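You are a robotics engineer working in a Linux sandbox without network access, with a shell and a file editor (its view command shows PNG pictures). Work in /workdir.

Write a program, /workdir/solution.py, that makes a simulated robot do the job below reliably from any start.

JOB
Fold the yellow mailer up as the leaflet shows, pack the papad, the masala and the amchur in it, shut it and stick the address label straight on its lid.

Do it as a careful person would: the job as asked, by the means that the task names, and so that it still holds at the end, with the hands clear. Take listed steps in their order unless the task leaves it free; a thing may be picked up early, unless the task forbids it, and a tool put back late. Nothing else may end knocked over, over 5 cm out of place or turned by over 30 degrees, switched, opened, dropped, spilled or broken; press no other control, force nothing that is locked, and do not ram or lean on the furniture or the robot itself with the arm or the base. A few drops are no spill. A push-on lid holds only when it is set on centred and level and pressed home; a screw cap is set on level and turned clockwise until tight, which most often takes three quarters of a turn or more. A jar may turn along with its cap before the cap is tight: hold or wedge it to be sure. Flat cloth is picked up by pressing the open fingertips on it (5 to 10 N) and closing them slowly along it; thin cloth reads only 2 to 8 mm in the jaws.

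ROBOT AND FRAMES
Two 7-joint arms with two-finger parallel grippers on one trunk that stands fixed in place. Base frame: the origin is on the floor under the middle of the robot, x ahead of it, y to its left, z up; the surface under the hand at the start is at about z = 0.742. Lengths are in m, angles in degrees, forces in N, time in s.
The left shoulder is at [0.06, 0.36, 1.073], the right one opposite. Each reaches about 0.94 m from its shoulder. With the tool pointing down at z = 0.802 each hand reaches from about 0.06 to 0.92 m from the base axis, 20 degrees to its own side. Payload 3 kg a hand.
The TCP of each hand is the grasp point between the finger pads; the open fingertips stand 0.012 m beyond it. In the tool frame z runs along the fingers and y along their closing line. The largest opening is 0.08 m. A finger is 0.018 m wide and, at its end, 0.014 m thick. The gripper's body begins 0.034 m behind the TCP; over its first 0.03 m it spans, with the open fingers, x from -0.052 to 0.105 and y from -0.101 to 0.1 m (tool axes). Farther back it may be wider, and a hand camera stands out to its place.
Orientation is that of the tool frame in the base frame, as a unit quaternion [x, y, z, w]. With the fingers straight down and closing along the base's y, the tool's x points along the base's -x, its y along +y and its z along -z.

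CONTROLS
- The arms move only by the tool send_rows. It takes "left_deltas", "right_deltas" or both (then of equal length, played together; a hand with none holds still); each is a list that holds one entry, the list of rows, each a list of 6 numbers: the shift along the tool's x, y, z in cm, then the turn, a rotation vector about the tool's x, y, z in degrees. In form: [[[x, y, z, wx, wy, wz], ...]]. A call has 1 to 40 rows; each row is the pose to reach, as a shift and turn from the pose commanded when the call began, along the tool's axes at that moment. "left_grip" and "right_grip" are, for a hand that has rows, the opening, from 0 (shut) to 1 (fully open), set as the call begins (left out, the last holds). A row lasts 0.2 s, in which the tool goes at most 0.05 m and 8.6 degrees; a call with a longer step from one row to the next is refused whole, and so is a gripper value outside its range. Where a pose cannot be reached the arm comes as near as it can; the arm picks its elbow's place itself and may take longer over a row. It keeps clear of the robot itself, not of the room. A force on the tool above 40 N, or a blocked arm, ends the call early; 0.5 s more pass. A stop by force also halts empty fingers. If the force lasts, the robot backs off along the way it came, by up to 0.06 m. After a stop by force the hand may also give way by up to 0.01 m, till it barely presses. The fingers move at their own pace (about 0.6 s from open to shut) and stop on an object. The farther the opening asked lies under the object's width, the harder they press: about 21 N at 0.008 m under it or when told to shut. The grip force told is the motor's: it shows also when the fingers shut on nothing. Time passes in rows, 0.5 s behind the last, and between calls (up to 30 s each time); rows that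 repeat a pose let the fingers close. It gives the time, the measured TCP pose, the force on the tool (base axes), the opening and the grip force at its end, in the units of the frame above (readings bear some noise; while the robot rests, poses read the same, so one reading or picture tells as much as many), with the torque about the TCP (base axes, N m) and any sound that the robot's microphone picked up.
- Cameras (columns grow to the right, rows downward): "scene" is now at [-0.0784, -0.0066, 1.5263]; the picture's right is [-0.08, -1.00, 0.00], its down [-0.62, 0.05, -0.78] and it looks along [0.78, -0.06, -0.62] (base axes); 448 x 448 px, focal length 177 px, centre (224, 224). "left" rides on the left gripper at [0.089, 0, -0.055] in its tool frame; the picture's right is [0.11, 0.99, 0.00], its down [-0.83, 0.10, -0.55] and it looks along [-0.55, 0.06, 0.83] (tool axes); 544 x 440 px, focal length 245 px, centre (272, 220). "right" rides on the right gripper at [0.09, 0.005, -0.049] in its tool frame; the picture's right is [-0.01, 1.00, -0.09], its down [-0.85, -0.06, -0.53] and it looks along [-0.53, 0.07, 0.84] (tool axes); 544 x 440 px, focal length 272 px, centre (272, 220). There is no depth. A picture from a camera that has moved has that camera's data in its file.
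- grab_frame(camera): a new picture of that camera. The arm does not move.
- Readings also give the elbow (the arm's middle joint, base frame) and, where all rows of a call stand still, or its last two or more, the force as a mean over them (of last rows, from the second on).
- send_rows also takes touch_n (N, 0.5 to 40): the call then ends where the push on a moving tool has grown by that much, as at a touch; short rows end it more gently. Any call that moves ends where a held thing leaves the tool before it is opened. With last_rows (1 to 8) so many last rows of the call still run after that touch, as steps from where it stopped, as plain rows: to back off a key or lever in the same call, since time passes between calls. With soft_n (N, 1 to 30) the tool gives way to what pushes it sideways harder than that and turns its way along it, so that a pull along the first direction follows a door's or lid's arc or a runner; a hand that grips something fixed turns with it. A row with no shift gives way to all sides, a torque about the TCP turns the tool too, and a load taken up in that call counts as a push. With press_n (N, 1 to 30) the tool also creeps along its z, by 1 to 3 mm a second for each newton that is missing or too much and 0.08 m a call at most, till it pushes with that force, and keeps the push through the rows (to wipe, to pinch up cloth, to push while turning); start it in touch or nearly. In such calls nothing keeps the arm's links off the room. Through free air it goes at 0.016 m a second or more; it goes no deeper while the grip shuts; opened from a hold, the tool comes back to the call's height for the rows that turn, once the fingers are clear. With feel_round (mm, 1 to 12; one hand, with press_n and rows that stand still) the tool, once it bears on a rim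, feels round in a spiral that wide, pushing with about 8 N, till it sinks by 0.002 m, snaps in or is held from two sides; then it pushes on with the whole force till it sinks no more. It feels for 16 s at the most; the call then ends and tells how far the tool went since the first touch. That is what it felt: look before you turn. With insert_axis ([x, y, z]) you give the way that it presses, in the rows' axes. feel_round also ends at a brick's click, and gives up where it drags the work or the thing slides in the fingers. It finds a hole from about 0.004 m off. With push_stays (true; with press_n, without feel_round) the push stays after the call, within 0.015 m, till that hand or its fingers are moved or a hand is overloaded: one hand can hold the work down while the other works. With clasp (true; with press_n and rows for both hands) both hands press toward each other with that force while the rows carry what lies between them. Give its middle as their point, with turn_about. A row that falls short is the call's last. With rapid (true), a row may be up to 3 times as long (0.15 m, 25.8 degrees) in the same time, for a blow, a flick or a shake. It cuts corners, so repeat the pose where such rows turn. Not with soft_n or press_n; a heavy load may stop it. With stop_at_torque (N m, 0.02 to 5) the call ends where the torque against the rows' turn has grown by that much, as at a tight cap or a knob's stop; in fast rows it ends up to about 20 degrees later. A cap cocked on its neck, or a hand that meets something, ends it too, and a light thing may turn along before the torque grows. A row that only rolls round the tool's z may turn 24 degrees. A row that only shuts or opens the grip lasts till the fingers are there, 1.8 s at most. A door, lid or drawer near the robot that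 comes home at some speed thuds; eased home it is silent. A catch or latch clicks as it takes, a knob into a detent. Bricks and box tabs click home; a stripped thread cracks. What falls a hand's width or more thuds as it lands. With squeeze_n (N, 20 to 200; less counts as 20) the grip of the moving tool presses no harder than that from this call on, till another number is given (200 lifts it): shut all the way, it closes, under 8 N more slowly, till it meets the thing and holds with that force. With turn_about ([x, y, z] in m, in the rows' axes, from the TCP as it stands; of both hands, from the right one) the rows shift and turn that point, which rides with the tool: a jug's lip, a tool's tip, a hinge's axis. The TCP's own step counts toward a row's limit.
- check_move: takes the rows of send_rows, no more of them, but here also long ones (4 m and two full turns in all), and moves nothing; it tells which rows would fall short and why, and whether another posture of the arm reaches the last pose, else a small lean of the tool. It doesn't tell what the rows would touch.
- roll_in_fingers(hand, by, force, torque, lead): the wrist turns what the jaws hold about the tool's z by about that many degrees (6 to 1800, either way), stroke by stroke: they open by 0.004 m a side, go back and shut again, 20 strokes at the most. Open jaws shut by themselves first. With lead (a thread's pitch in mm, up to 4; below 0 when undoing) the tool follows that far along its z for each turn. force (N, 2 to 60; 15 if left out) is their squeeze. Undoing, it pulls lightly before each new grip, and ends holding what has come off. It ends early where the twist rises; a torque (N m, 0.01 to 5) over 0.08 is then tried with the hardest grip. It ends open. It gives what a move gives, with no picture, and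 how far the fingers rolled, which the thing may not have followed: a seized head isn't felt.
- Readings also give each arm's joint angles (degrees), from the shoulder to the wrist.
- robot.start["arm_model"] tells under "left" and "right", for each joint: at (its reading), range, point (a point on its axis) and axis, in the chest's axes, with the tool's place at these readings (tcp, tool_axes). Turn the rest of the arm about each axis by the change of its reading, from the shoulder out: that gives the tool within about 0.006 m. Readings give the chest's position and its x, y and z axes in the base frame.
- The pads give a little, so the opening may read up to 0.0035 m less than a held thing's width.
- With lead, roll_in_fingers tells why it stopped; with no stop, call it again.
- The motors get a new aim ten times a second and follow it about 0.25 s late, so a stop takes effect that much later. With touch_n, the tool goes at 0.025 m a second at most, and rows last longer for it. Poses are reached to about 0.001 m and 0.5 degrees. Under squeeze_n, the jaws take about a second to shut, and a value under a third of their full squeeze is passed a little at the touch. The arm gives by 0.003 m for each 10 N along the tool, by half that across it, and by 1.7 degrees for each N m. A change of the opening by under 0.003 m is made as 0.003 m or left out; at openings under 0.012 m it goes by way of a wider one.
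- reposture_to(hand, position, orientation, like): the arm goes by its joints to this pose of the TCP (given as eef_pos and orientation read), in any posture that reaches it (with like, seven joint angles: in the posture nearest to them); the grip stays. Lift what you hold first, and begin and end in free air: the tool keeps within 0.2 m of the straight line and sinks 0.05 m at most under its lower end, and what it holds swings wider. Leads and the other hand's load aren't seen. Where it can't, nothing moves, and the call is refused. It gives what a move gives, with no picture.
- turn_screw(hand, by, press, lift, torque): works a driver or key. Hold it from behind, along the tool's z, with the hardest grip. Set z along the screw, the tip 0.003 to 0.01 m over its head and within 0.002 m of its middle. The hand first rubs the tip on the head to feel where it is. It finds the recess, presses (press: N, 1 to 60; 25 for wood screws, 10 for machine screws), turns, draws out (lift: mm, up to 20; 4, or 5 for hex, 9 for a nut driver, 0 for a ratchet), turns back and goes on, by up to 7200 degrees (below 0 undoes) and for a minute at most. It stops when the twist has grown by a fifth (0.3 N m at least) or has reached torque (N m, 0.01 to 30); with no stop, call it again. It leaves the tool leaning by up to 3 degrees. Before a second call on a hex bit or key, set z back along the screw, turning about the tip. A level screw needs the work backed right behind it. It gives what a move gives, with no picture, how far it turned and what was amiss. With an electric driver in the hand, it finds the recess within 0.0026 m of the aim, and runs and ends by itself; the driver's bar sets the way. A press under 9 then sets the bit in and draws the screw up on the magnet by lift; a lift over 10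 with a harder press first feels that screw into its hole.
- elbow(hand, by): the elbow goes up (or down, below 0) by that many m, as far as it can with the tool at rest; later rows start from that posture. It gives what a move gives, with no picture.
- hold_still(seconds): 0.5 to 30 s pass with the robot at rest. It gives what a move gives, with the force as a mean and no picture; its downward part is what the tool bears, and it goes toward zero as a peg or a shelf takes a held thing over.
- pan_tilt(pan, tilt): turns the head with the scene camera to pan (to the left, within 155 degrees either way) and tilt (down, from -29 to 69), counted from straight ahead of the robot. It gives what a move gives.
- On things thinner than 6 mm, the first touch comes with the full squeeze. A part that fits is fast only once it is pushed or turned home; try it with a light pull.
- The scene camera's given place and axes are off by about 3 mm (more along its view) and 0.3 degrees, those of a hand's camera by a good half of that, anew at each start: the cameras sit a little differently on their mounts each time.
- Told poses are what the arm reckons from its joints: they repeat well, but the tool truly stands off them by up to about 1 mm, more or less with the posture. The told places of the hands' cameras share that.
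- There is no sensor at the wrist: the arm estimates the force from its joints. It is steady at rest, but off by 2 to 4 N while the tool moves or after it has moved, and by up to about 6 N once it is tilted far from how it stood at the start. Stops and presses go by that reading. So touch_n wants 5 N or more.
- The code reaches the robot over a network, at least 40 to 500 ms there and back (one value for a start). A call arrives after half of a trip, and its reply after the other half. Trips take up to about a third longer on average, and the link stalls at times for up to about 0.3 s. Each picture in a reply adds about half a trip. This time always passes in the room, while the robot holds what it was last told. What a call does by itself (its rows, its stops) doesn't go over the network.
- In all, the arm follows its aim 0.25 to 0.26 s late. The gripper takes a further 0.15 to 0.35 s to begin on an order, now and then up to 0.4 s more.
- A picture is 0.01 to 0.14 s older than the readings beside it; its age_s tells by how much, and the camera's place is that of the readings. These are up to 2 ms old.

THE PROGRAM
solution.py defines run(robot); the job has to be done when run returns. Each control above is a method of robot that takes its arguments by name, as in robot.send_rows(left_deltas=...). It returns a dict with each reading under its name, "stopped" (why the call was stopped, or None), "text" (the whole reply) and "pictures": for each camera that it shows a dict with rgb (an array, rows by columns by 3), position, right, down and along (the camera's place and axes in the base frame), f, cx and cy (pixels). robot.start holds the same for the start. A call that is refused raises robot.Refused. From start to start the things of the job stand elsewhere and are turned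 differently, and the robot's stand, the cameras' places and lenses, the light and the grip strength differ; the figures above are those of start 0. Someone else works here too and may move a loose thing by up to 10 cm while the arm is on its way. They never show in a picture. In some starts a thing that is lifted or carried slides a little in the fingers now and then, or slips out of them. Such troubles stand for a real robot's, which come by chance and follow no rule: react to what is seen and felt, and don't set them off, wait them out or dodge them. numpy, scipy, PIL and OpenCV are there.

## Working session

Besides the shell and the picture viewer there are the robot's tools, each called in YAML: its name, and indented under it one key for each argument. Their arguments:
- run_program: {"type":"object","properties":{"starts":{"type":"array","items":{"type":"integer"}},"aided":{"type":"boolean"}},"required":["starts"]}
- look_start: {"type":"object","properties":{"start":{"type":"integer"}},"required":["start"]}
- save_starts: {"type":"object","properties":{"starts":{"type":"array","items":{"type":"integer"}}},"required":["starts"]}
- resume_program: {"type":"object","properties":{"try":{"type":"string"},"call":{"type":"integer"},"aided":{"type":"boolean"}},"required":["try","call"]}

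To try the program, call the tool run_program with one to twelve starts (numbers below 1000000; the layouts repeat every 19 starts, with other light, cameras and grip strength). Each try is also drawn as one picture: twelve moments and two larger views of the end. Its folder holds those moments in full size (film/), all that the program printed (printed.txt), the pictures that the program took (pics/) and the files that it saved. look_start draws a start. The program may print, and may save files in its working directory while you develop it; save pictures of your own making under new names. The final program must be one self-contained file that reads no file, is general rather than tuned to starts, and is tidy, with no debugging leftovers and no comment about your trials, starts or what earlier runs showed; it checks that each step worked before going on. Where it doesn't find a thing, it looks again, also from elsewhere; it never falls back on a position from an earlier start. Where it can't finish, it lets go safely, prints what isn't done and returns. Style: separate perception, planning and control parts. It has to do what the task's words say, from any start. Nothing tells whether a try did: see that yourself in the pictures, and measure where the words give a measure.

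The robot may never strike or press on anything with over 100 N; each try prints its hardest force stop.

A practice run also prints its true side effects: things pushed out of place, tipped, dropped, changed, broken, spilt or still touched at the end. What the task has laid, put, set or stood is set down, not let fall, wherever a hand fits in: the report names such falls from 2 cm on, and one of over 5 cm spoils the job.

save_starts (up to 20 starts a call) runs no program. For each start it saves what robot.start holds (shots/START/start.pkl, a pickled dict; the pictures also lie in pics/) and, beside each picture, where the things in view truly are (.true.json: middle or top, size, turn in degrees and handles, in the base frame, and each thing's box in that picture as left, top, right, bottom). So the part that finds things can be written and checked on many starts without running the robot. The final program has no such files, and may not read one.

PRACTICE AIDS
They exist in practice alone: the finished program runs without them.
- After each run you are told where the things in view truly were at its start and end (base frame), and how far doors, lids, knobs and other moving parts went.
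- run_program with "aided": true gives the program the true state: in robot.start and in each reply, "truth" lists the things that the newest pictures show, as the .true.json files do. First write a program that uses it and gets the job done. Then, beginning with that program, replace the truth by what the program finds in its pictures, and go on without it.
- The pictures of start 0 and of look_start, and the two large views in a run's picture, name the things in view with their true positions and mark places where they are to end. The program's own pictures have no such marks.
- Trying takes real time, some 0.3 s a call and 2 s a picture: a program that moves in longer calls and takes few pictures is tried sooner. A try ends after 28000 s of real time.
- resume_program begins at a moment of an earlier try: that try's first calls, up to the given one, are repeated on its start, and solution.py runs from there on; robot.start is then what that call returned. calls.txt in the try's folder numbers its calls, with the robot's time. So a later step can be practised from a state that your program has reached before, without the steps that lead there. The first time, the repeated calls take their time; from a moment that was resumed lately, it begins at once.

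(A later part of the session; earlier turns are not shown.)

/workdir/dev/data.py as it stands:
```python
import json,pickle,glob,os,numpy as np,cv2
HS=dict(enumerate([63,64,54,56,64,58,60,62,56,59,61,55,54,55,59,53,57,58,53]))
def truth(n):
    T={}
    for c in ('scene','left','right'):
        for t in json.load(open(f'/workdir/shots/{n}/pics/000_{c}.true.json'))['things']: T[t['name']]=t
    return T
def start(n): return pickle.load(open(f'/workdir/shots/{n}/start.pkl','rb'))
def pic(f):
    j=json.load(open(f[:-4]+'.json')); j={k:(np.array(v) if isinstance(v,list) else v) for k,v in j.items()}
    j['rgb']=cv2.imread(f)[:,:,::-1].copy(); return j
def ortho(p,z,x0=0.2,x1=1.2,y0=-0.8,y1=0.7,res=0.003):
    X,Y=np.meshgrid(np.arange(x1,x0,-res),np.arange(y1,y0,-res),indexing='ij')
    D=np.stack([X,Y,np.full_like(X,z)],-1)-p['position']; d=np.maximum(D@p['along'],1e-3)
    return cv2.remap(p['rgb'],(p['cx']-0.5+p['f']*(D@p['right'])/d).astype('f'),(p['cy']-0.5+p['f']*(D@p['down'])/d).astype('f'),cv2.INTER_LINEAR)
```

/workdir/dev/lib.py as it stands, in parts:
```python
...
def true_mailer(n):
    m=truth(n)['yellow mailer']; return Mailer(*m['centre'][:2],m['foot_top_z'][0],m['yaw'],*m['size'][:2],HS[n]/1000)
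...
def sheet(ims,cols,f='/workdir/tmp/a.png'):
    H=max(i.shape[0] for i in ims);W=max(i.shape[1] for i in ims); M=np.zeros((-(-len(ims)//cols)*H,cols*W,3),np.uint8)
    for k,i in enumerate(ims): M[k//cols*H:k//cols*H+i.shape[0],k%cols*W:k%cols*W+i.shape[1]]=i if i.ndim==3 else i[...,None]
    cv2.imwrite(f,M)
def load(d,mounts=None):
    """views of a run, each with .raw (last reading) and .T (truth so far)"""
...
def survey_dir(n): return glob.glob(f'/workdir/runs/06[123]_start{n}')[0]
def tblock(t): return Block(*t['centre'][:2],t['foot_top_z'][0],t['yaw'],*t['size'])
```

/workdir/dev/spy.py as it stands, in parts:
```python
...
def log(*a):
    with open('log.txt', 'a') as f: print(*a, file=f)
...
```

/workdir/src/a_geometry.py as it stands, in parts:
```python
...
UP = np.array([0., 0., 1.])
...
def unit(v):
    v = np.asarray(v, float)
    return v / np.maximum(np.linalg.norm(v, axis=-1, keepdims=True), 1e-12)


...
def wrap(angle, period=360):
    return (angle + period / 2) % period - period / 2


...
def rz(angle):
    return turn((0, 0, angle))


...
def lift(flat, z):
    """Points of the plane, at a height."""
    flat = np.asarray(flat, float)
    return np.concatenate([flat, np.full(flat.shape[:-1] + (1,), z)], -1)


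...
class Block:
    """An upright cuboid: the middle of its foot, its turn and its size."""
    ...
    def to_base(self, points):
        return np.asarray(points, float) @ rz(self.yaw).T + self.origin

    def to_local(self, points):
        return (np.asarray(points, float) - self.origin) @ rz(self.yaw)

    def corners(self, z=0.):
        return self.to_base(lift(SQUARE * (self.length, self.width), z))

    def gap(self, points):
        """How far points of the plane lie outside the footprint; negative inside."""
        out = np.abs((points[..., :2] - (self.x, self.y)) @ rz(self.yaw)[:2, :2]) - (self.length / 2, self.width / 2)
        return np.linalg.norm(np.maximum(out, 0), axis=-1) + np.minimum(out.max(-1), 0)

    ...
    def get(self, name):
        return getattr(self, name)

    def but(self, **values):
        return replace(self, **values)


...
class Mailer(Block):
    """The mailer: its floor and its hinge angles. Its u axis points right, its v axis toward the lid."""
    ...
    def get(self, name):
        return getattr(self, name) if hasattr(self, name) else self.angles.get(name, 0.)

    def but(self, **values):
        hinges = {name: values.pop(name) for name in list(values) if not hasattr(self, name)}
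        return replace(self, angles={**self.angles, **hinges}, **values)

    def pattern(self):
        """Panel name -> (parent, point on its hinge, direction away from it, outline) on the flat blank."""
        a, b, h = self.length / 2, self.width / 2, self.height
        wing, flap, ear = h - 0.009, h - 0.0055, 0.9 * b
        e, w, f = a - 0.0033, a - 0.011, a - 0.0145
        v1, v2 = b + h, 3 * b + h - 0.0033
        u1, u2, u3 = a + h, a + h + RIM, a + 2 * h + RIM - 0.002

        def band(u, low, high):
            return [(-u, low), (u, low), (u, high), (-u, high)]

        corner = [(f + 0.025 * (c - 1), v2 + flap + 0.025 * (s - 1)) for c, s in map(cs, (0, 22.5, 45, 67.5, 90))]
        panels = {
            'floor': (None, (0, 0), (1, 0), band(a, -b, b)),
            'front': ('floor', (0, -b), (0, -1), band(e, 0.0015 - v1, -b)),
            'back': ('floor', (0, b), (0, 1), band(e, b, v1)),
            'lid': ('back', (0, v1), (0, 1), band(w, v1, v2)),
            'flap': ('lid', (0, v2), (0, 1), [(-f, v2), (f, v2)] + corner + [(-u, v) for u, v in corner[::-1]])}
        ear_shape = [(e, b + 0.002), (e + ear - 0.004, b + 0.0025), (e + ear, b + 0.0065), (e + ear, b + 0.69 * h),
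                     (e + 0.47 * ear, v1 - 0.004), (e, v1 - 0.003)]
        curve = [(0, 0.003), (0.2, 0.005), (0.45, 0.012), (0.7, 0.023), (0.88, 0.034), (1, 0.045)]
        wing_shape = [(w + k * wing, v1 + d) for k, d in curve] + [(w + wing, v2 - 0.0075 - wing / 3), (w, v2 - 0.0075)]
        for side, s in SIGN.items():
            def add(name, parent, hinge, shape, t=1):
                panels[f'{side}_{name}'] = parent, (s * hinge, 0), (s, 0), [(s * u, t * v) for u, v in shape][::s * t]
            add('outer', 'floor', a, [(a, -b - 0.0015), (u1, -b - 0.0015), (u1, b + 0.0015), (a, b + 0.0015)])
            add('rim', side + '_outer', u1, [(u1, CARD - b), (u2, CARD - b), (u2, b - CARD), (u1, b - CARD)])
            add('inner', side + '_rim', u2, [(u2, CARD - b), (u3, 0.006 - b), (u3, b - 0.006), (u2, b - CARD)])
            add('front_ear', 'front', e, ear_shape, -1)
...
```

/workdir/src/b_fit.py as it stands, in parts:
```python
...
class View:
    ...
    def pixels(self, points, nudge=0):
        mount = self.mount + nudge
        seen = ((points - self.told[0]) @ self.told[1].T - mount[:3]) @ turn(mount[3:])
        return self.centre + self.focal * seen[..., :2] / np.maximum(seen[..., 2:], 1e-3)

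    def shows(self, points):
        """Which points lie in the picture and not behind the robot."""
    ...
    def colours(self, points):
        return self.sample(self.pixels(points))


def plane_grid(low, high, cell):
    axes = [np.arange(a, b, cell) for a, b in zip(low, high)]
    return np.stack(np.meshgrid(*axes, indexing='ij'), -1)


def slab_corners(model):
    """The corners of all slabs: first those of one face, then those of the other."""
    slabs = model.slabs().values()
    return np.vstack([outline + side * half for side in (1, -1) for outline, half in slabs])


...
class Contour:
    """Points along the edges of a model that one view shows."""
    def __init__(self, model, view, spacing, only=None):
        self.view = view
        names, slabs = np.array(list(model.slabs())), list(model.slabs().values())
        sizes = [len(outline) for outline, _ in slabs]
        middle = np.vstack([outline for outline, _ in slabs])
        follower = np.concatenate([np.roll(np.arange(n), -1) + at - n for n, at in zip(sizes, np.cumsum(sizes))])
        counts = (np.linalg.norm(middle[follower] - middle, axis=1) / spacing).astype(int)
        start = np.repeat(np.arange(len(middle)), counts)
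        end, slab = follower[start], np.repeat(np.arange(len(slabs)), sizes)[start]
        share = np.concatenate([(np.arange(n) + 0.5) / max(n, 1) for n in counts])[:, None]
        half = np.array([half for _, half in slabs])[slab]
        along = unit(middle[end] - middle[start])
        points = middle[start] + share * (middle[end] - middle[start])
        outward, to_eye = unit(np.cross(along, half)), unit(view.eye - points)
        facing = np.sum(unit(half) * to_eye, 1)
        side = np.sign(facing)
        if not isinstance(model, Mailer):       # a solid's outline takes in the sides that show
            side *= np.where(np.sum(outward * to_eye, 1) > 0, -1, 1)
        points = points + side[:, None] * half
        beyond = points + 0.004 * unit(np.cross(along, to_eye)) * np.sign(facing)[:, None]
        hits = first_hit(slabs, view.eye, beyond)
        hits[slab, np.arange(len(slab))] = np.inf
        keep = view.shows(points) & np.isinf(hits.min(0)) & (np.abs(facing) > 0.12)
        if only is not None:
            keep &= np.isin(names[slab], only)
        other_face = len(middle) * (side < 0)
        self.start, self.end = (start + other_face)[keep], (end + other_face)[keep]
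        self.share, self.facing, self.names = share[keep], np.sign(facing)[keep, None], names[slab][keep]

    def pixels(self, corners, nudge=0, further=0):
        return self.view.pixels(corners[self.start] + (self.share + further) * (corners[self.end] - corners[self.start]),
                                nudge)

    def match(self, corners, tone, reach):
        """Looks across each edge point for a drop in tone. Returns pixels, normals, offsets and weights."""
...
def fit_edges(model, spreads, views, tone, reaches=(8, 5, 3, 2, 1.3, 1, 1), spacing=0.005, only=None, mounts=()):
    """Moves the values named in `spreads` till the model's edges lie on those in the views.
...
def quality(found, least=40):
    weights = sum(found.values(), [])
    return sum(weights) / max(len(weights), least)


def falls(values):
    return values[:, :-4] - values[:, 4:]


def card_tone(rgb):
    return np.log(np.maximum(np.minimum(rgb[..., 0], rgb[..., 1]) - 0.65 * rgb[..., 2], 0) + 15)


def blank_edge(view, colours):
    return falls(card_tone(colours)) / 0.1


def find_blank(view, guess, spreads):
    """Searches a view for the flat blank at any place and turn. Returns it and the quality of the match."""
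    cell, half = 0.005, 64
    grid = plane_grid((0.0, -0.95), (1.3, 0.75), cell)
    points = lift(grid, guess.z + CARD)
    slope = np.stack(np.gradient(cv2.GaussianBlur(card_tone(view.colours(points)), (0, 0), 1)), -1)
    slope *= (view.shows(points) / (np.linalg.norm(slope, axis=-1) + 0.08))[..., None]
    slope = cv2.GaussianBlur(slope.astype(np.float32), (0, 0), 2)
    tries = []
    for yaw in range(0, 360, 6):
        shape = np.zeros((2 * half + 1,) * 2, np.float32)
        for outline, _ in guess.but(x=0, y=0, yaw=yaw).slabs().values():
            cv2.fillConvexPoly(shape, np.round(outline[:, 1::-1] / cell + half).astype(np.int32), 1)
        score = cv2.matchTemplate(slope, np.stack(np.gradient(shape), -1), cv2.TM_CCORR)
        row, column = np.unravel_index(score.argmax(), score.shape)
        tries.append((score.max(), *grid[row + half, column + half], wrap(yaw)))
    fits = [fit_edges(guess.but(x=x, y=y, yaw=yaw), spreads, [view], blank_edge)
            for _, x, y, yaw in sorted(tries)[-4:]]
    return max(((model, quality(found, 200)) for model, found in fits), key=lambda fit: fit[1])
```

View /workdir/tmp/a.png

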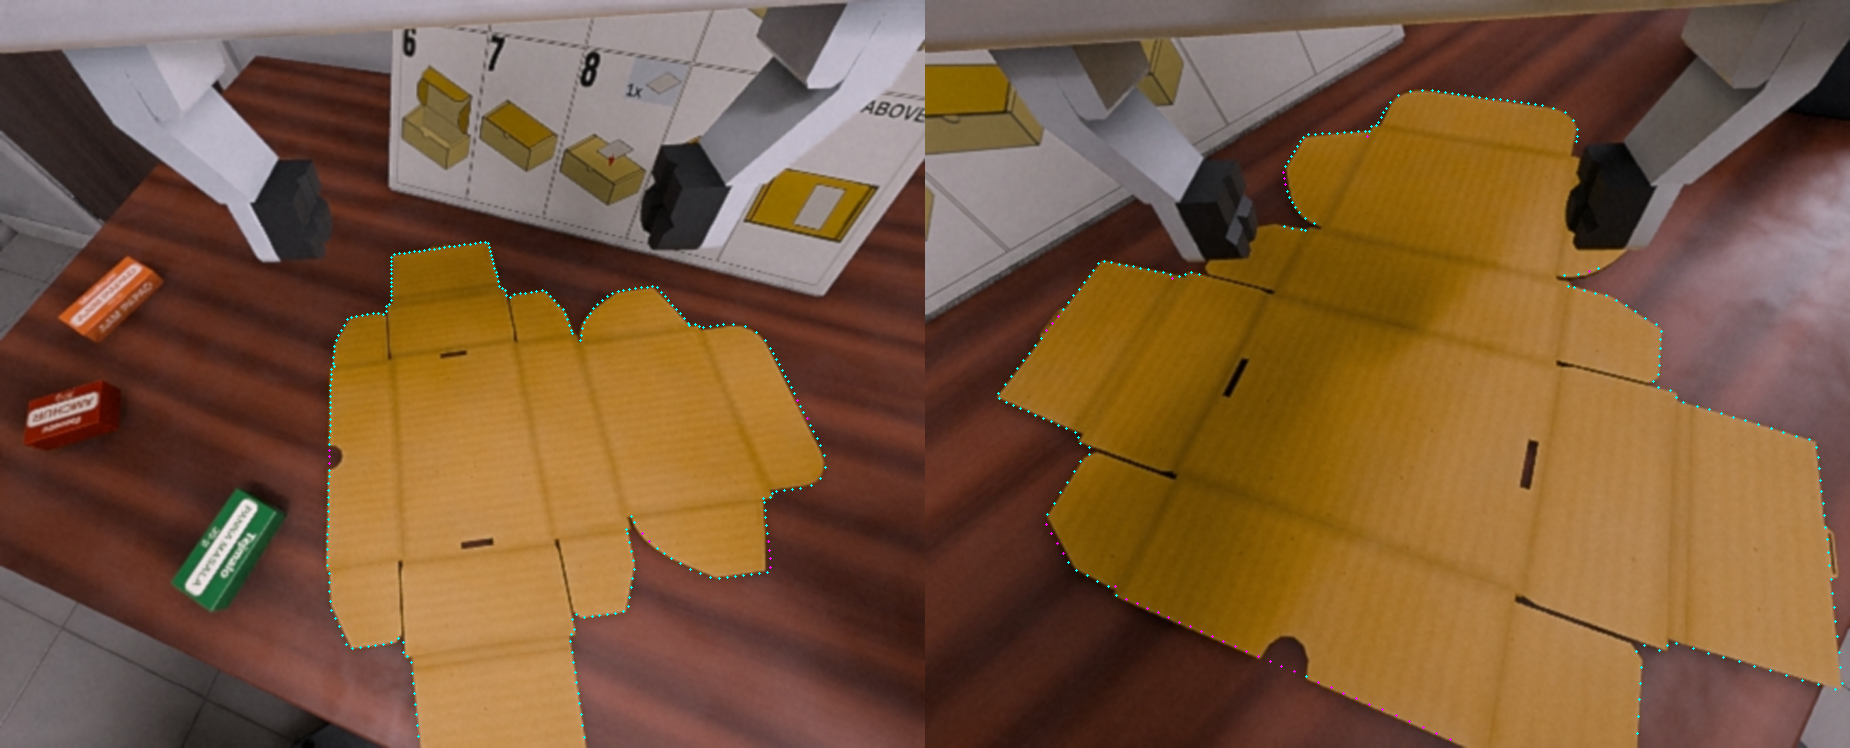

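```bash
cd /workdir && python3 - <<'E'
s=open('src/b_fit.py').read()
s=s.replace('''    return np.log(np.maximum(np.minimum(rgb[..., 0], rgb[..., 1]) - 0.65 * rgb[..., 2], 0) + 15)
''','''    return np.maximum(np.minimum(rgb[..., 0], rgb[..., 1]) - 0.65 * rgb[..., 2], 0) + 15
''').replace('''    return falls(card_tone(colours)) / 0.1
''','''    tone = card_tone(colours) + 0.3 * colours[..., 1]
    return falls(tone) / (0.1 * tone.mean(1, keepdims=True))
''').replace("cv2.GaussianBlur(card_tone(view.colours(points)), (0, 0), 1)","cv2.GaussianBlur(np.log(card_tone(view.colours(points))), (0, 0), 1)")
open('src/b_fit.py','w').write(s)
E
cat > tmp/t.py <<'E'
exec(open('/workdir/dev/lib.py').read())
C={};R={};D=[]
for n in range(19):
    V=load(survey_dir(n)); t=time.time(); T=true_mailer(n)
    z=[float(l.split()[2]) for l in open(survey_dir(n)+'/log.txt') if 'right touch' in l][0]+0.0003
    m=T.but(z=0.742,x=T.x+0.008,yaw=T.yaw+1,length=T.length+0.004); S=dict(x=.03,y=.03,yaw=8,length=.015,width=.006,height=.005)
    m2,f2=fit_edges(m.but(z=z),S,V[:6]+V[9:12],blank_edge,mounts=('left','right','scene'))
    D.append([(getattr(m2,k)-getattr(T,k))*1000 for k in ('x','y','z','length','width','height')])
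    C[n]=(m2,{v.camera:v.mount for v in V})
    for v in V[3:6]+V[9:12]:
        c=Contour(m2,v,0.003); K=slab_corners(m2); at,nm,off,w=c.match(K,blank_edge,2.5)
        o=unit(np.cross(K[c.end]-K[c.start],UP)); P=K[c.start]+c.share*(K[c.end]-K[c.start]); sc=((v.pixels(P+o*0.001)-at)*nm).sum(1)
        for s,sh,d,k,na in zip(c.start,c.share[:,0],off/sc,w,c.names):
            if k>0.3: R.setdefault((s,na),[]).append((sh,d,m2.height,m2.width))
pickle.dump({n:(vars(m),k) for n,(m,k) in C.items()},open('tmp/cal.pkl','wb'))
print(np.mean(D,0).round(2),np.std(D,0).round(2))
K=m2.to_local(slab_corners(m2))
for (s,na),r in sorted(R.items()):
    r=np.array(r)
    if len(r)>60 and not na.startswith('left'):
        A=np.c_[1-r[:,0],r[:,0],(r[:,2]-0.058)*1000,(r[:,3]-0.107)*1000]; print(s,na,(K[s,:2]*1000).round(),len(r),np.linalg.lstsq(A,r[:,1],rcond=None)[0].round(2))
E
python3 tmp/t.py
```

```text
[-0.17 -0.15 -0.04  0.94  1.19  0.1 ] [0.53 0.71 0.53 0.42 0.44 0.62]
4 front [ -79. -106.] 5496 [ 0.61  0.6  -0.02  0.01]
5 front [  79. -106.] 132 [ 0.38  0.58  0.03 -0.  ]
7 front [-79. -54.] 152 [0.14 0.16 0.01 0.01]
9 back [79. 54.] 154 [0.53 0.48 0.02 0.02]
10 back [ 79. 107.] 62 [ 0.41  0.39 -0.04  0.01]
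11 back [-79. 107.] 159 [ 0.24  0.23  0.02 -0.01]
13 lid [ 72. 107.] 427 [0.71 0.61 0.   0.01]
14 lid [ 72. 211.] 298 [-0.43 -0.54 -0.1   0.03]
15 lid [-72. 211.] 441 [ 0.42  0.61 -0.01 -0.  ]
17 flap [ 68. 211.] 804 [-1.24 -1.32  0.01  0.02]
18 flap [ 68. 234.] 255 [-1.2  -0.94 -0.06  0.03]
19 flap [ 66. 244.] 244 [-0.89 -0.8  -0.1   0.04]
20 flap [ 61. 252.] 246 [-0.85 -0.99 -0.09  0.08]
21 flap [ 53. 257.] 239 [-1.   -1.24 -0.09  0.06]
22 flap [ 43. 259.] 2509 [-1.34 -1.29 -0.09  0.02]
23 flap [-43. 259.] 223 [-1.17 -0.99 -0.11  0.05]
24 flap [-53. 257.] 226 [-0.88 -0.83 -0.11  0.05]
25 flap [-61. 252.] 240 [-0.69 -0.96 -0.1   0.02]
26 flap [-66. 244.] 245 [-0.97 -1.21 -0.07  0.01]
27 flap [-68. 234.] 815 [-1.36 -1.3  -0.01  0.01]
60 right_outer [ 83. -55.] 476 [-0.65 -0.64 -0.01  0.02]
61 right_outer [136. -55.] 352 [0.33 0.49 0.01 0.  ]
62 right_outer [136.  55.] 517 [ 0.13  0.37 -0.03  0.  ]
64 right_rim [136. -51.] 200 [ 0.07 -0.66  0.    0.01]
66 right_rim [143.  51.] 216 [ 0.22  0.82 -0.04  0.01]
68 right_inner [143. -51.] 1521 [-0.38 -0.33 -0.01  0.02]
69 right_inner [194. -48.] 2496 [ 0.18  0.35 -0.02  0.01]
70 right_inner [194.  48.] 1689 [ 0.52  0.45 -0.03 -0.  ]
72 right_front_ear [  79. -104.] 686 [ 0.19 -0.38 -0.03  0.  ]
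73 right_front_ear [ 102. -103.] 852 [-0.42 -0.47  0.06 -0.02]
74 right_front_ear [128. -91.] 1040 [ 0.44  0.55  0.01 -0.01]
75 right_front_ear [128. -60.] 101 [ 0.24  0.24  0.01 -0.03]
79 right_back_ear [124.  56.] 96 [-0.37 -0.37  0.03 -0.01]
80 right_back_ear [128.  60.] 1187 [0.5  0.56 0.   0.01]
81 right_back_ear [128.  91.] 1030 [ 0.35  0.4   0.05 -0.03]
82 right_back_ear [102. 103.] 789 [ 0.51  1.2  -0.05  0.  ]
84 right_wing [ 72. 110.] 207 [0.33 0.63 0.01 0.02]
85 right_wing [ 81. 112.] 470 [ 0.81  0.69 -0.07  0.02]
86 right_wing [ 92. 119.] 546 [ 0.68 -0.49 -0.03 -0.  ]
87 right_wing [103. 130.] 419 [-0.64 -1.48  0.04 -0.08]
88 right_wing [111. 141.] 398 [-1.48 -1.04  0.03 -0.14]
89 right_wing [116. 152.] 1079 [-0.55 -0.5   0.01 -0.  ]
90 right_wing [116. 189.] 1577 [-1.    0.47  0.04 -0.01]
```

```bash
cd /workdir && python3 - <<'E'
s=open('src/a_geometry.py').read()
s=s.replace("wing, flap, ear = h - 0.009, h - 0.0055, 0.9 * b","wing, flap, ear = h - 0.009, 0.9 * h, 0.9 * b + 0.001")
s=s.replace("a - 0.0033, a - 0.011, a - 0.0145","a - 0.003, a - 0.0105, a - 0.0153")
s=s.replace("band(e, 0.0015 - v1, -b)","band(e, 0.0008 - v1, -b)")
s=s.replace("(0.7, 0.023), (0.88, 0.034), (1, 0.045)","(0.7, 0.024), (0.88, 0.036), (1, 0.047)")
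open('src/a_geometry.py','w').write(s)
E
python3 tmp/t.py | awk 'NR==1 || $0 ~ / [0-9]{4} /'
```

```text
[-0.03 -0.16 -0.04 -0.02  0.75  0.35] [0.53 0.64 0.53 0.41 0.43 0.61]
4 front [ -79. -106.] 5483 [ 0.16  0.15 -0.01 -0.  ]
22 flap [ 42. 259.] 2446 [-1.   -0.94  0.01 -0.  ]
68 right_inner [143. -50.] 1533 [ 0.05  0.08 -0.01  0.01]
69 right_inner [194. -47.] 2485 [ 0.28  0.41 -0.02  0.01]
70 right_inner [194.  47.] 1692 [ 0.61  0.55 -0.03  0.  ]
74 right_front_ear [128. -90.] 1040 [-0.07 -0.04  0.    0.  ]
80 right_back_ear [128.  60.] 1186 [-0.08 -0.01  0.    0.01]
81 right_back_ear [128.  90.] 1047 [-0.05  0.19  0.05 -0.03]
89 right_wing [117. 154.] 1001 [-0.69 -0.79  0.    0.01]
90 right_wing [117. 188.] 1590 [-0.78  0.73  0.04 -0.02]
```

```bash
cd /workdir && python3 - <<'E'
s=open('src/a_geometry.py').read()
s=s.replace("h - 0.009, 0.9 * h, 0.9 * b + 0.001","h - 0.0095, 0.9 * h - 0.002, 0.9 * b + 0.001").replace("3 * b + h - 0.0033","3 * b + h - 0.002").replace("band(e, 0.0008 - v1, -b)","band(e, 0.0004 - v1, -b)")
open('src/a_geometry.py','w').write(s)
E
python3 tmp/t.py | head -1
cat >> dev/lib.py <<'E'
def surveyed(n):
    m,k=pickle.load(open('/workdir/tmp/cal.pkl','rb'))[n]; return Mailer(**m),load(survey_dir(n),k)
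E
cat > tmp/t.py <<'E'
exec(open('/workdir/dev/lib.py').read())
import matplotlib; matplotlib.use('Agg'); import matplotlib.pyplot as plt
f,ax=plt.subplots(1,2,figsize=(14,5))
for n in range(19):
    m,V=surveyed(n)
    for v in V[:9]:
        if v.camera=='scene': continue
        for k,c in (('papad','orange'),('masala','g'),('amchur','r'),('table','k'),('m','y')):
            if k=='m': P=m.to_base(lift(np.random.uniform(-.05,.05,(20,2)),0.003))
            else:
                b=tblock(V[-1].T['papad' if k=='table' else k]); P=b.to_base([[u*b.length,s*b.width*(0.38 if k!='table' else 1.2),b.height] for u in (-.42,-.36,.36,.42) for s in (-1,1)])
            if not v.shows(P).all(): continue
            h=cv2.cvtColor(np.median(v.colours(P),0).astype('f')[None,None]/255,cv2.COLOR_RGB2HSV)[0,0]
            ax[0].plot(wrap(h[0]),h[1],'.',c=c); ax[1].plot(wrap(h[0]),h[2],'.',c=c)
plt.tight_layout(); plt.savefig('tmp/a.png',dpi=80)
E
python3 tmp/t.py
```

```text
[ 0.   -0.16 -0.04  0.22  0.49  0.36] [0.53 0.62 0.53 0.4  0.4  0.6 ]Traceback (most recent call last):
  File "/workdir/tmp/t.py", line 2, in <module>
    import matplotlib; matplotlib.use('Agg'); import matplotlib.pyplot as plt
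    ^^^^^^^^^^^^^^^^^
ModuleNotFoundError: No module named 'matplotlib'
```

View /workdir/tmp/a.png

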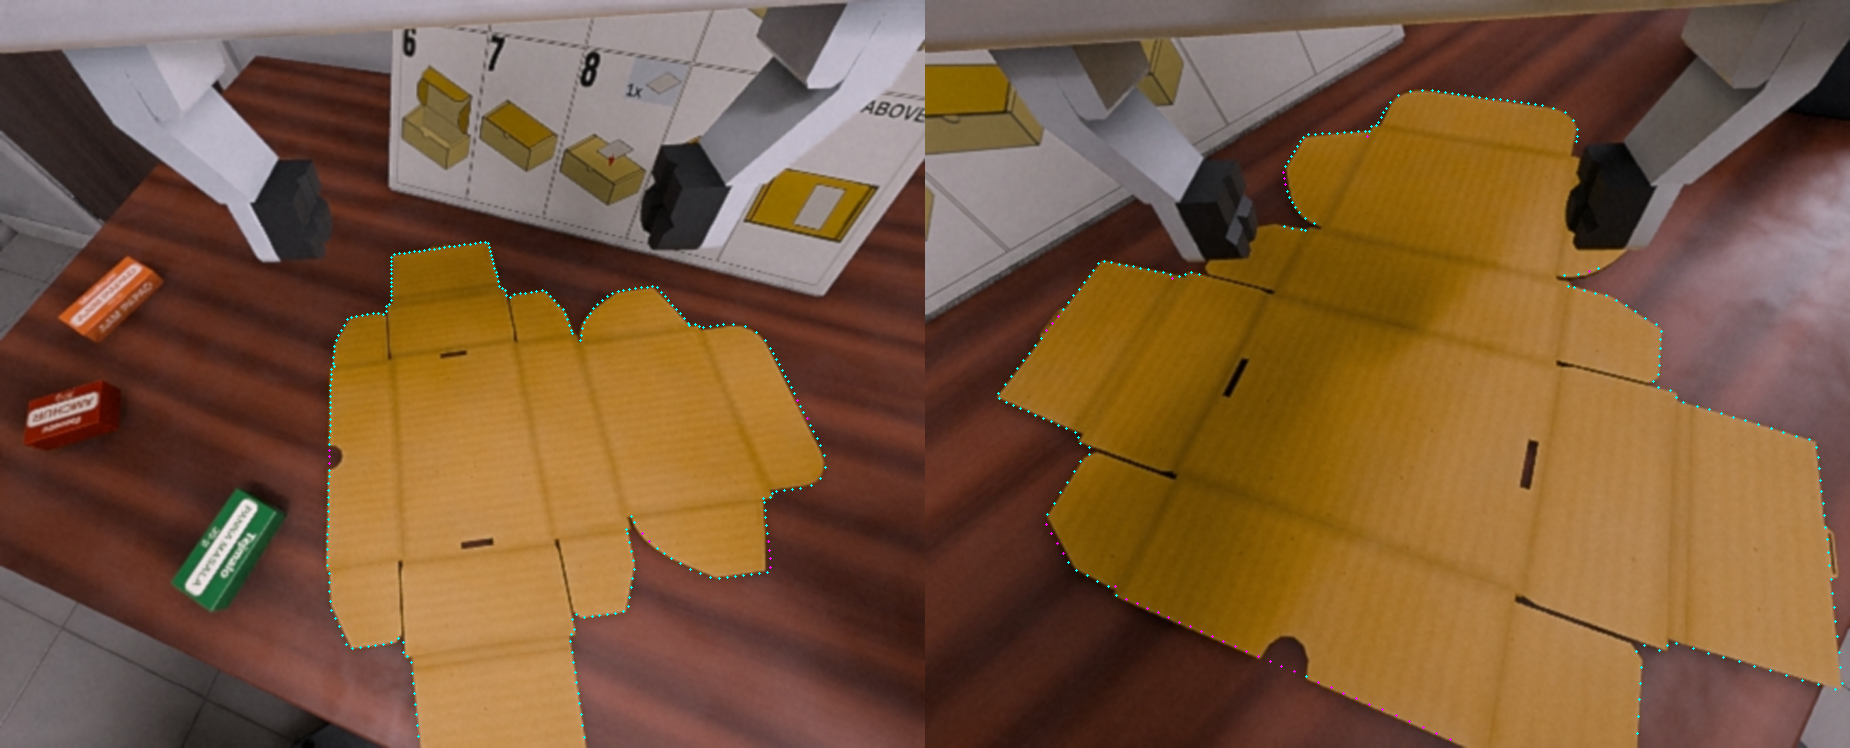

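```bash
cd /workdir && rm -f tmp/a.png && cat > tmp/t.py <<'E'
exec(open('/workdir/dev/lib.py').read())
S={}; tops={}
for n in range(19):
    m,V=surveyed(n)
    for v in V[:9]:
        if v.camera=='scene': continue
        for k in ('papad','masala','amchur','table','m'):
            if k=='m': P=m.to_base(lift(np.random.uniform(-.05,.05,(20,2)),0.003))
            else:
                b=tblock(V[-1].T['papad' if k=='table' else k]); P=b.to_base([[u*b.length,s*b.width*(0.38 if k!='table' else 1.2),b.height] for u in (-.42,-.36,.36,.42) for s in (-1,1)])
            if not v.shows(P).all(): continue
            h=cv2.cvtColor(np.median(v.colours(P),0).astype('f')[None,None]/255,cv2.COLOR_RGB2HSV)[0,0]
            S.setdefault(k,[]).append([wrap(h[0]),h[1],h[2]])
    for v,k in zip(V[6:9],('papad','masala','amchur')):
        b=tblock(V[-1].T[k]); g=plane_grid((-.6,-.6),(.61,.61),0.05)*(b.length,b.width); c=v.colours(b.to_base(lift(g,b.height))).min(-1); tops.setdefault(k,[]).append(c/c.max())
np.set_printoptions(linewidth=200,suppress=True)
for k,s in S.items(): print(k,*np.percentile(s,[0,5,50,95,100],axis=0).T.round(2))
for k,t in tops.items(): t=np.mean(t,0); print(k,(t[4:21].mean(0)*10).round().astype(int),(t[:,10:15].mean(1)*10).round().astype(int))
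E
python3 tmp/t.py
```

```text
papad [16.73 18.56 26.45 34.44 37.69] [0.64 0.7  0.86 1.   1.  ] [0.49 0.57 0.84 0.98 1.  ]
masala [101.73 107.22 117.84 137.87 142.97] [0.41 0.46 0.64 0.86 0.89] [0.27 0.31 0.41 0.55 0.59]
table [ 8.74 11.05 24.58 39.52 40.08] [0.44 0.49 0.67 0.92 0.99] [0.16 0.24 0.38 0.55 0.57]
m [27.57 30.16 37.35 45.15 49.58] [0.33 0.41 0.53 0.83 0.96] [0.5  0.67 0.81 1.   1.  ]
amchur [-3.98 -1.48  7.76 16.42 18.27] [0.71 0.76 0.91 1.   1.  ] [0.3  0.42 0.63 0.81 0.89]
papad [1 1 2 2 2 3 3 4 9 9 7 7 8 8 9 5 3 5 5 4 2 2 2 1 1] [1 1 2 8 9 7 9 7 8 8 8 8 8 8 8 7 8 7 9 8 8 8 2 1 1]
masala [ 1  1  2  2  3  3  3  4  9 10  8  7  8  9 10  6  2  4  5  5  3  2  2  1  1] [1 1 2 8 8 9 8 8 8 8 8 9 8 9 8 9 9 8 9 9 9 9 2 1 1]
amchur [1 1 1 1 2 2 2 4 9 9 7 7 7 8 9 5 2 3 4 3 1 1 2 1 1] [1 1 2 9 9 8 9 7 8 7 7 9 9 8 7 8 9 7 7 8 9 8 1 1 1]
```

```bash
cd /workdir && python3 - <<'E'
s=open('src/b_fit.py').read()
s=s.replace('''        if not isinstance(model, Mailer):       # a solid's outline takes in the sides that show
            side *= np.where(np.sum(outward * to_eye, 1) > 0, -1, 1)
''','').replace("outward, to_eye = unit(np.cross(along, half)), unit(view.eye - points)","to_eye = unit(view.eye - points)")
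s=s.replace("* np.sign(facing)[:, None]","* side[:, None]").replace("np.sign(facing)[keep, None]","side[keep, None]")
open('src/b_fit.py','w').write(s)
E
cat > src/c_room.py <<'E'


CARTONS = {'papad': (27, 0.085), 'masala': (120, 0.075), 'amchur': (7, 0.059)}      # hue, usual length
CARTON_WIDTH, CARTON_HEIGHT = 0.04, 0.0195
LABEL_SIZE = (0.05, 0.075, 0.0004)
FEEDER_SIZE = (0.12, 0.118, 0.075)
LEAFLET_SIZE = (0.42, 0.16, 0.24)


@dataclass
class Room:
    """What stays where it is. The v axis of each points away from the robot."""
    table: Block
    leaflet: Block
    feeder: Block


def mosaic(views, points, feature):
    """The mean of a feature over the views that show each point, and whether any does."""
    shown = [view.shows(points) for view in views]
    total = sum(feature(view.colours(points)) * seen for view, seen in zip(views, shown))
    count = np.sum(shown, 0)
    return (total / np.maximum(count, 1)).astype(np.float32), (count > 0).astype(np.float32)


def patch_mean(values, seen, cell, yaw, middle, size):
    """For every cell, the mean over a rectangle set off from it; and the share of that rectangle in view."""
    half = int((math.hypot(*middle) + math.hypot(*size) / 2) / cell) + 1
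    near = plane_grid((-half, -half), (half + 1, half + 1), 1) * cell
    inside = np.clip(0.5 - Block(*rz(yaw)[:2, :2] @ middle, 0, yaw, *size, 0).gap(near) / cell, 0, 1)
    kernel = (inside / inside.sum()).astype(np.float32)
    share = cv2.filter2D(seen, -1, kernel, borderType=cv2.BORDER_CONSTANT)
    return cv2.filter2D(values * seen, -1, kernel, borderType=cv2.BORDER_CONSTANT) / np.maximum(share, 1e-3), share


def best_place(grid, yaws, score):
    """The greatest score(yaw) over a grid: (score, x, y, yaw)."""
    scores = ((score(yaw), yaw) for yaw in yaws)
    return max((values.max(), *grid.reshape(-1, 2)[values.argmax()], yaw) for values, yaw in scores)


def whiteness(rgb):
    return rgb.min(-1)


def warmth(rgb):
    return (rgb[..., 0] - rgb[..., 2]) / (rgb[..., 0] + 30)


def find_table(views, blank):
    """The wooden top: its front edge and its two ends."""
    def step(frame, points, inward):
        rise, count = 0, 0
        for view in views:
            inner, outer = (frame.to_base(lift(points + side * 0.008 * np.array(inward), 0)) for side in (1, -1))
            seen = view.shows(inner) & view.shows(outer)
            rise += (np.clip(warmth(view.colours(inner)) - warmth(view.colours(outer)), -0.12, 0.12) * seen).sum(1)
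            count += seen.sum(1)
        return np.convolve(rise / np.maximum(count, points.shape[1]), np.ones(5), 'same')

    fronts, ends = plane_grid((-0.34, -0.45), (0, 0.45), 0.003)[:, ::6, ::-1], []
    scores = [(step(blank.but(yaw=yaw), fronts, (0, 1)), yaw) for yaw in np.arange(-120, -60, 0.75)]
    score, yaw = max(scores, key=lambda pair: pair[0].max())
    front, frame = fronts[score.argmax(), 0, 1], blank.but(yaw=yaw)
    for side in (-1, 1):
        points = plane_grid((0.28, front + 0.02), (0.75, front + 0.35), 0.003)[:, ::4] * (side, 1)
        ends.append(points[step(frame, points, (-side, 0)).argmax(), 0, 0])
    return Block(*frame.to_base((np.mean(ends), front + 0.3, 0)), yaw, ends[1] - ends[0], 0.6, 0)


def find_leaflet(views, table):
    """The leaflet and its stand, by the line where its white foot meets the table."""
    cell, (length, depth, _) = 0.005, LEAFLET_SIZE
    grid = plane_grid((-0.5, -0.05), (0.5, 0.28), cell)
    white, seen = mosaic(views, table.to_base(lift(grid, 0)), lambda rgb: np.log(whiteness(rgb) + 30))

    def score(yaw):
        (paper, share), (wood, _) = (patch_mean(white, seen, cell, yaw, (0, v), (length, 0.016)) for v in (0.01, -0.01))
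        return (paper - wood) * np.sqrt(np.maximum(share, 0))

    _, u, v, yaw = best_place(grid, range(-24, 25, 2), score)
    return Block(*table.to_base((u, v, 0) + rz(yaw) @ (0, depth / 2, 0)), table.yaw + yaw, *LEAFLET_SIZE)


def label_edge(view, colours):
    return falls(whiteness(colours)) / 15


def find_label(views, table):
    """The white label on its dark feeder. Returns it and the quality of the match."""
    cell, z = 0.004, table.z + FEEDER_SIZE[2]
    grid = plane_grid((-0.6, -0.4), (0.6, 0.35), cell)
    points = table.to_base(lift(grid, FEEDER_SIZE[2]))
    white, seen = mosaic(views, points, lambda rgb: np.log(whiteness(rgb) + 30))
    dark, _ = mosaic(views, points, lambda rgb: np.log(np.maximum(2 * rgb[..., 0] - rgb[..., 2], 0) + 30))

    def score(yaw):
        paper, share = patch_mean(white, seen, cell, yaw, (0, 0), LABEL_SIZE[:2])
        around = [patch_mean(dark, seen, cell, yaw, *part) for part in (
            ((0, 0.068), (0.11, 0.055)), ((-0.042, 0.02), (0.028, 0.05)), ((0.042, 0.02), (0.028, 0.05)))]
        return (paper - np.max([mean for mean, _ in around], 0)) * share * np.min([part for _, part in around], 0)

    _, u, v, yaw = best_place(grid, range(0, 360, 8), score)
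    label = Block(*table.to_base((u, v, 0))[:2], z, wrap(table.yaw + yaw), *LABEL_SIZE)
    label, found = fit_edges(label, dict(x=0.01, y=0.01, yaw=8), views, label_edge, (4, 3, 2, 1.3, 1), 0.003)
    return label, quality(found)


def feeder_under(label):
    return Block(*label.to_base((0, 0.045, -FEEDER_SIZE[2])), label.yaw, *FEEDER_SIZE)


def hue_of(rgb):
    """Hue and saturation."""
    hsv = cv2.cvtColor(np.float32(rgb).reshape(1, -1, 3), cv2.COLOR_RGB2HSV).reshape(np.shape(rgb))
    return hsv[..., 0], hsv[..., 1]


def carton_colour(view, carton):
    spots = [(u * carton.length, v * carton.width, carton.height) for u in (-.33, -.28, .28, .33) for v in (-.36, .36)]
    return np.median(view.colours(carton.to_base(spots)), 0)


def fit_carton(views, carton):
    """Fits a carton's top face, which is of one colour but for its white name strip."""
    def edge(view, colours):
        paint = carton_colour(view, carton)
        white = whiteness(view.colours(carton.to_base(np.linspace((-.02, -.005, 0), (.02, .005, 0)) + UP * carton.height)))
        unlike = np.linalg.norm(colours - paint, axis=-1) / np.linalg.norm(paint)
        inside = np.maximum(np.exp(-unlike / 0.6), 1.5 * whiteness(colours) / white.max() - 0.3)
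        sharp = np.linalg.norm(falls(colours), axis=-1) / (0.08 * np.linalg.norm(paint))
        before = np.pad(inside, ((0, 0), (2, 0)), 'edge')[:, :-6]
        after = np.pad(inside, ((0, 0), (0, 2)), 'edge')[:, 6:]
        return sharp * np.clip((np.minimum(before, 0.9) - after) / 0.1, 0, 1)

    spreads = dict(x=0.008, y=0.008, yaw=8, length=0.008, width=0.003)
    carton, found = fit_edges(carton, spreads, views, edge, (5, 3, 2, 1.3, 1), 0.002)
    return carton, quality(found)


def find_cartons(views, table, obstacles=(), middle=None, reach=0.16, floor=0.):
    """Cartons that lie flat, on the whole table or round a place: name -> Block."""
    cell = 0.002
    if middle is None:
        grid = plane_grid(table.corners().min(0)[:2], table.corners().max(0)[:2], cell)
    else:
        grid = plane_grid(middle[:2] - reach, middle[:2] + reach, cell)
    points = lift(grid, table.z + floor + CARTON_HEIGHT)
    white, seen = mosaic(views, points, whiteness)
    yaws, ridges = range(0, 180, 10), []
    for yaw in yaws:
        strip, *sides = (patch_mean(white, seen, cell, yaw, (0, v), (0.07, 0.011)) for v in (0, -0.014, 0.014))
        ridges.append(np.min([(strip[0] - mean) * share for mean, share in sides], 0) * strip[1])
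    ridge = np.max(ridges, 0) * (table.gap(grid) < 0)
    for obstacle in obstacles:
        ridge *= obstacle.gap(grid) > 0.015
    matches = []
    for _ in range(6):
        at = np.unravel_index(ridge.argmax(), ridge.shape)
        if ridge[at] < 20:
            break
        strength = min(ridge[at] / 50, 1)
        guess = Block(*grid[at], table.z + floor, yaws[np.argmax(np.array(ridges)[:, at[0], at[1]])], 0.06,
                      CARTON_WIDTH, CARTON_HEIGHT)
        ridge *= guess.gap(grid) > 0.018
        showing = [view for view in views if view.shows(guess.corners(CARTON_HEIGHT)).sum() > 2]
        if not showing:
            continue
        hue, saturation = hue_of(np.mean([carton_colour(view, guess) for view in showing], 0))
        for name, (usual_hue, length) in CARTONS.items():
            miss = abs(wrap(hue - usual_hue)) / (40 if name == 'masala' else 20)
            if miss < 1 and saturation > 0.3:
                carton, fit = fit_carton(showing, guess.but(length=length))
                score = fit * strength - 0.3 * miss ** 2 - 0.2 * ((carton.length - length) / 0.015) ** 2
                matches.append((score, name, carton))
    cartons = {}
    for score, name, carton in sorted(matches, key=lambda match: -match[0]):
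        if score > 0.25 and name not in cartons and all(other.gap(carton.origin) > 0 for other in cartons.values()):
            cartons[name] = carton
    return cartons
E
cat > tmp/t.py <<'E'
exec(open('/workdir/dev/lib.py').read())
ims=[]; out={}
for n in range(19):
    m,V=surveyed(n); t=time.time()
    tb=find_table(V[:2],m); lf=find_leaflet(V[:3],tb); lb,q=find_label(V[:2],tb); fd=feeder_under(lb); C=find_cartons(V[:2],tb,[lf,fd])
    T=V[-1].T; e=lambda a,b: f"{np.linalg.norm((a.origin-b.origin)[:2])*1000:.1f}/{wrap(a.yaw-b.yaw,180):.0f}/{(a.length-b.length)*1000:.0f}/{(a.width-b.width)*1000:.0f}"
    t=time.time()-t
    C2={k:find_cartons([v],tb,[lf,fd],tblock(T[k]).origin).get(k) for v,k in zip(V[6:9],CARTONS)}
    print(n,f'{t:.0f}s tb{tb.length:.2f} lab {q:.2f}',e(lb,tblock(T['address label'])),'|',*[e(C[k],tblock(T[k])) if k in C else 'MISS' for k in CARTONS],'|',*[e(C2[k],tblock(T[k])) if C2[k] else 'MISS' for k in CARTONS])
    p=V[2]; im=np.ascontiguousarray(p.colours(lift(plane_grid((0.2,-0.8),(1.2,0.7),0.004),m.z))[::-1,::-1,::-1]).astype('u1')
    for b in (tb,lf,fd,*C.values()): P=b.corners(); cv2.polylines(im,[np.int32(np.c_[(0.7-P[:,1])/0.004,(1.2-P[:,0])/0.004])],True,(255,255,0),1)
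    ims.append(im); out[n]=[vars(b) for b in (tb,lf,fd,lb)]
pickle.dump(out,open('tmp/room.pkl','wb')); sheet(ims,5)
E
python3 tmp/t.py
```

```text
0 3s tb1.00 lab 0.81 0.1/0/0/0 | 460.1/79/1/-5 1.5/1/-1/2 0.6/0/1/1 | 0.6/-1/-1/-1 1.0/0/-0/1 1.5/-0/1/2
1 3s tb1.00 lab 0.93 0.7/0/0/0 | 0.4/0/-0/0 1.8/1/-1/1 0.7/0/-0/1 | 1.2/0/-1/-1 0.2/0/-0/0 0.5/0/-0/-0
2 3s tb1.02 lab 0.91 0.1/-0/0/0 | 2.3/1/-1/0 1.1/-1/0/1 0.4/-1/-1/-0 | 1.6/0/-1/-0 0.6/-0/1/1 0.7/-0/-1/0
3 3s tb1.02 lab 0.96 0.6/-1/0/0 | 2.4/-1/-0/4 3.0/-1/0/3 1.0/-1/-1/1 | 0.5/-0/-0/-0 0.7/-0/-0/0 0.8/-0/-1/-0
4 3s tb1.02 lab 0.86 0.2/-0/0/0 | 1.7/0/-0/-0 1.8/1/-1/1 1.3/-0/-1/1 | 2.5/0/-5/-0 0.5/0/0/0 0.4/-0/-0/0
5 3s tb1.02 lab 0.91 0.5/-0/0/0 | 1.5/-0/1/0 2.2/-1/-0/3 1.7/-1/-1/-3 | 1.7/-1/-1/-0 0.5/-1/0/0 0.6/-0/-0/-0
6 3s tb1.02 lab 0.89 0.2/0/0/0 | 1.5/-0/1/0 0.6/0/-0/1 0.9/-0/0/2 | 1.0/-0/-1/-0 1.0/0/1/0 1.5/-0/0/1
7 3s tb1.00 lab 0.84 0.6/0/0/0 | 0.6/0/-0/1 1.0/-0/-1/0 0.8/1/-0/1 | 3.8/-0/8/-0 0.1/-0/0/0 0.4/0/0/1
8 3s tb1.00 lab 0.80 1.5/-1/0/0 | 4.1/0/-0/3 4.4/-0/-0/6 1.9/-0/0/1 | 4.9/0/-1/3 1.8/0/0/-1 1.8/-0/-0/0
9 3s tb1.02 lab 0.88 0.2/0/0/0 | 0.9/0/-0/1 1.4/1/-1/-1 0.4/1/-0/-3 | 1.7/-0/-0/0 1.4/-0/-1/-0 1.8/-0/0/1
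10 3s tb1.02 lab 0.82 1.4/1/0/0 | 1.8/-1/0/1 1.2/-1/1/0 3.1/-1/2/0 | 0.9/-1/-1/0 0.6/-1/1/1 1.8/-0/-1/0
11 3s tb1.00 lab 0.85 1.3/0/0/0 | 2.4/0/-0/-0 0.9/-0/-1/-0 4.3/-1/-1/-3 | 1.3/0/-4/-1 1.5/-0/0/-0 1.0/-1/-1/-0
12 3s tb1.00 lab 0.93 0.8/1/0/0 | 0.1/0/-0/0 1.1/-0/-0/1 0.8/0/0/0 | 0.5/0/-1/-0 0.2/-0/0/0 0.6/-0/1/-0
13 3s tb1.00 lab 0.93 1.3/-0/0/0 | 2.2/-1/-1/-0 0.4/0/-1/-1 1.7/0/-0/0 | 0.6/-0/-5/-1 1.2/0/-1/-0 1.3/0/-0/-0
14 3s tb1.00 lab 0.89 1.4/-0/0/0 | 2.1/-0/-1/1 0.8/-1/-0/-2 1.1/-1/-1/1 | 1.8/-0/-1/0 0.8/1/1/1 0.9/-0/-0/0
15 3s tb1.02 lab 0.88 0.9/0/0/0 | 2.3/-0/-1/2 1.4/-1/-4/-1 0.2/-0/-0/1 | 0.4/-0/-2/-0 0.6/-1/-1/0 1.3/-0/-2/-0
16 3s tb1.00 lab 0.83 0.7/-0/0/0 | 1.6/-0/-1/1 1.4/0/-1/0 0.1/0/-1/0 | 1.7/-0/-1/0 2.2/0/-3/0 0.5/0/0/-0
17 3s tb1.02 lab 0.88 1.1/-0/0/0 | 0.8/-0/2/-0 1.2/0/-0/-1 0.4/0/1/1 | 0.5/-0/1/-0 1.4/-0/1/-0 1.2/0/-0/1
18 3s tb1.00 lab 0.83 0.5/-0/0/0 | 4.0/0/-1/5 0.4/0/-0/-0 0.1/-1/-1/1 | 1.4/0/-1/0 0.7/0/0/0 0.5/-0/0/-0
```

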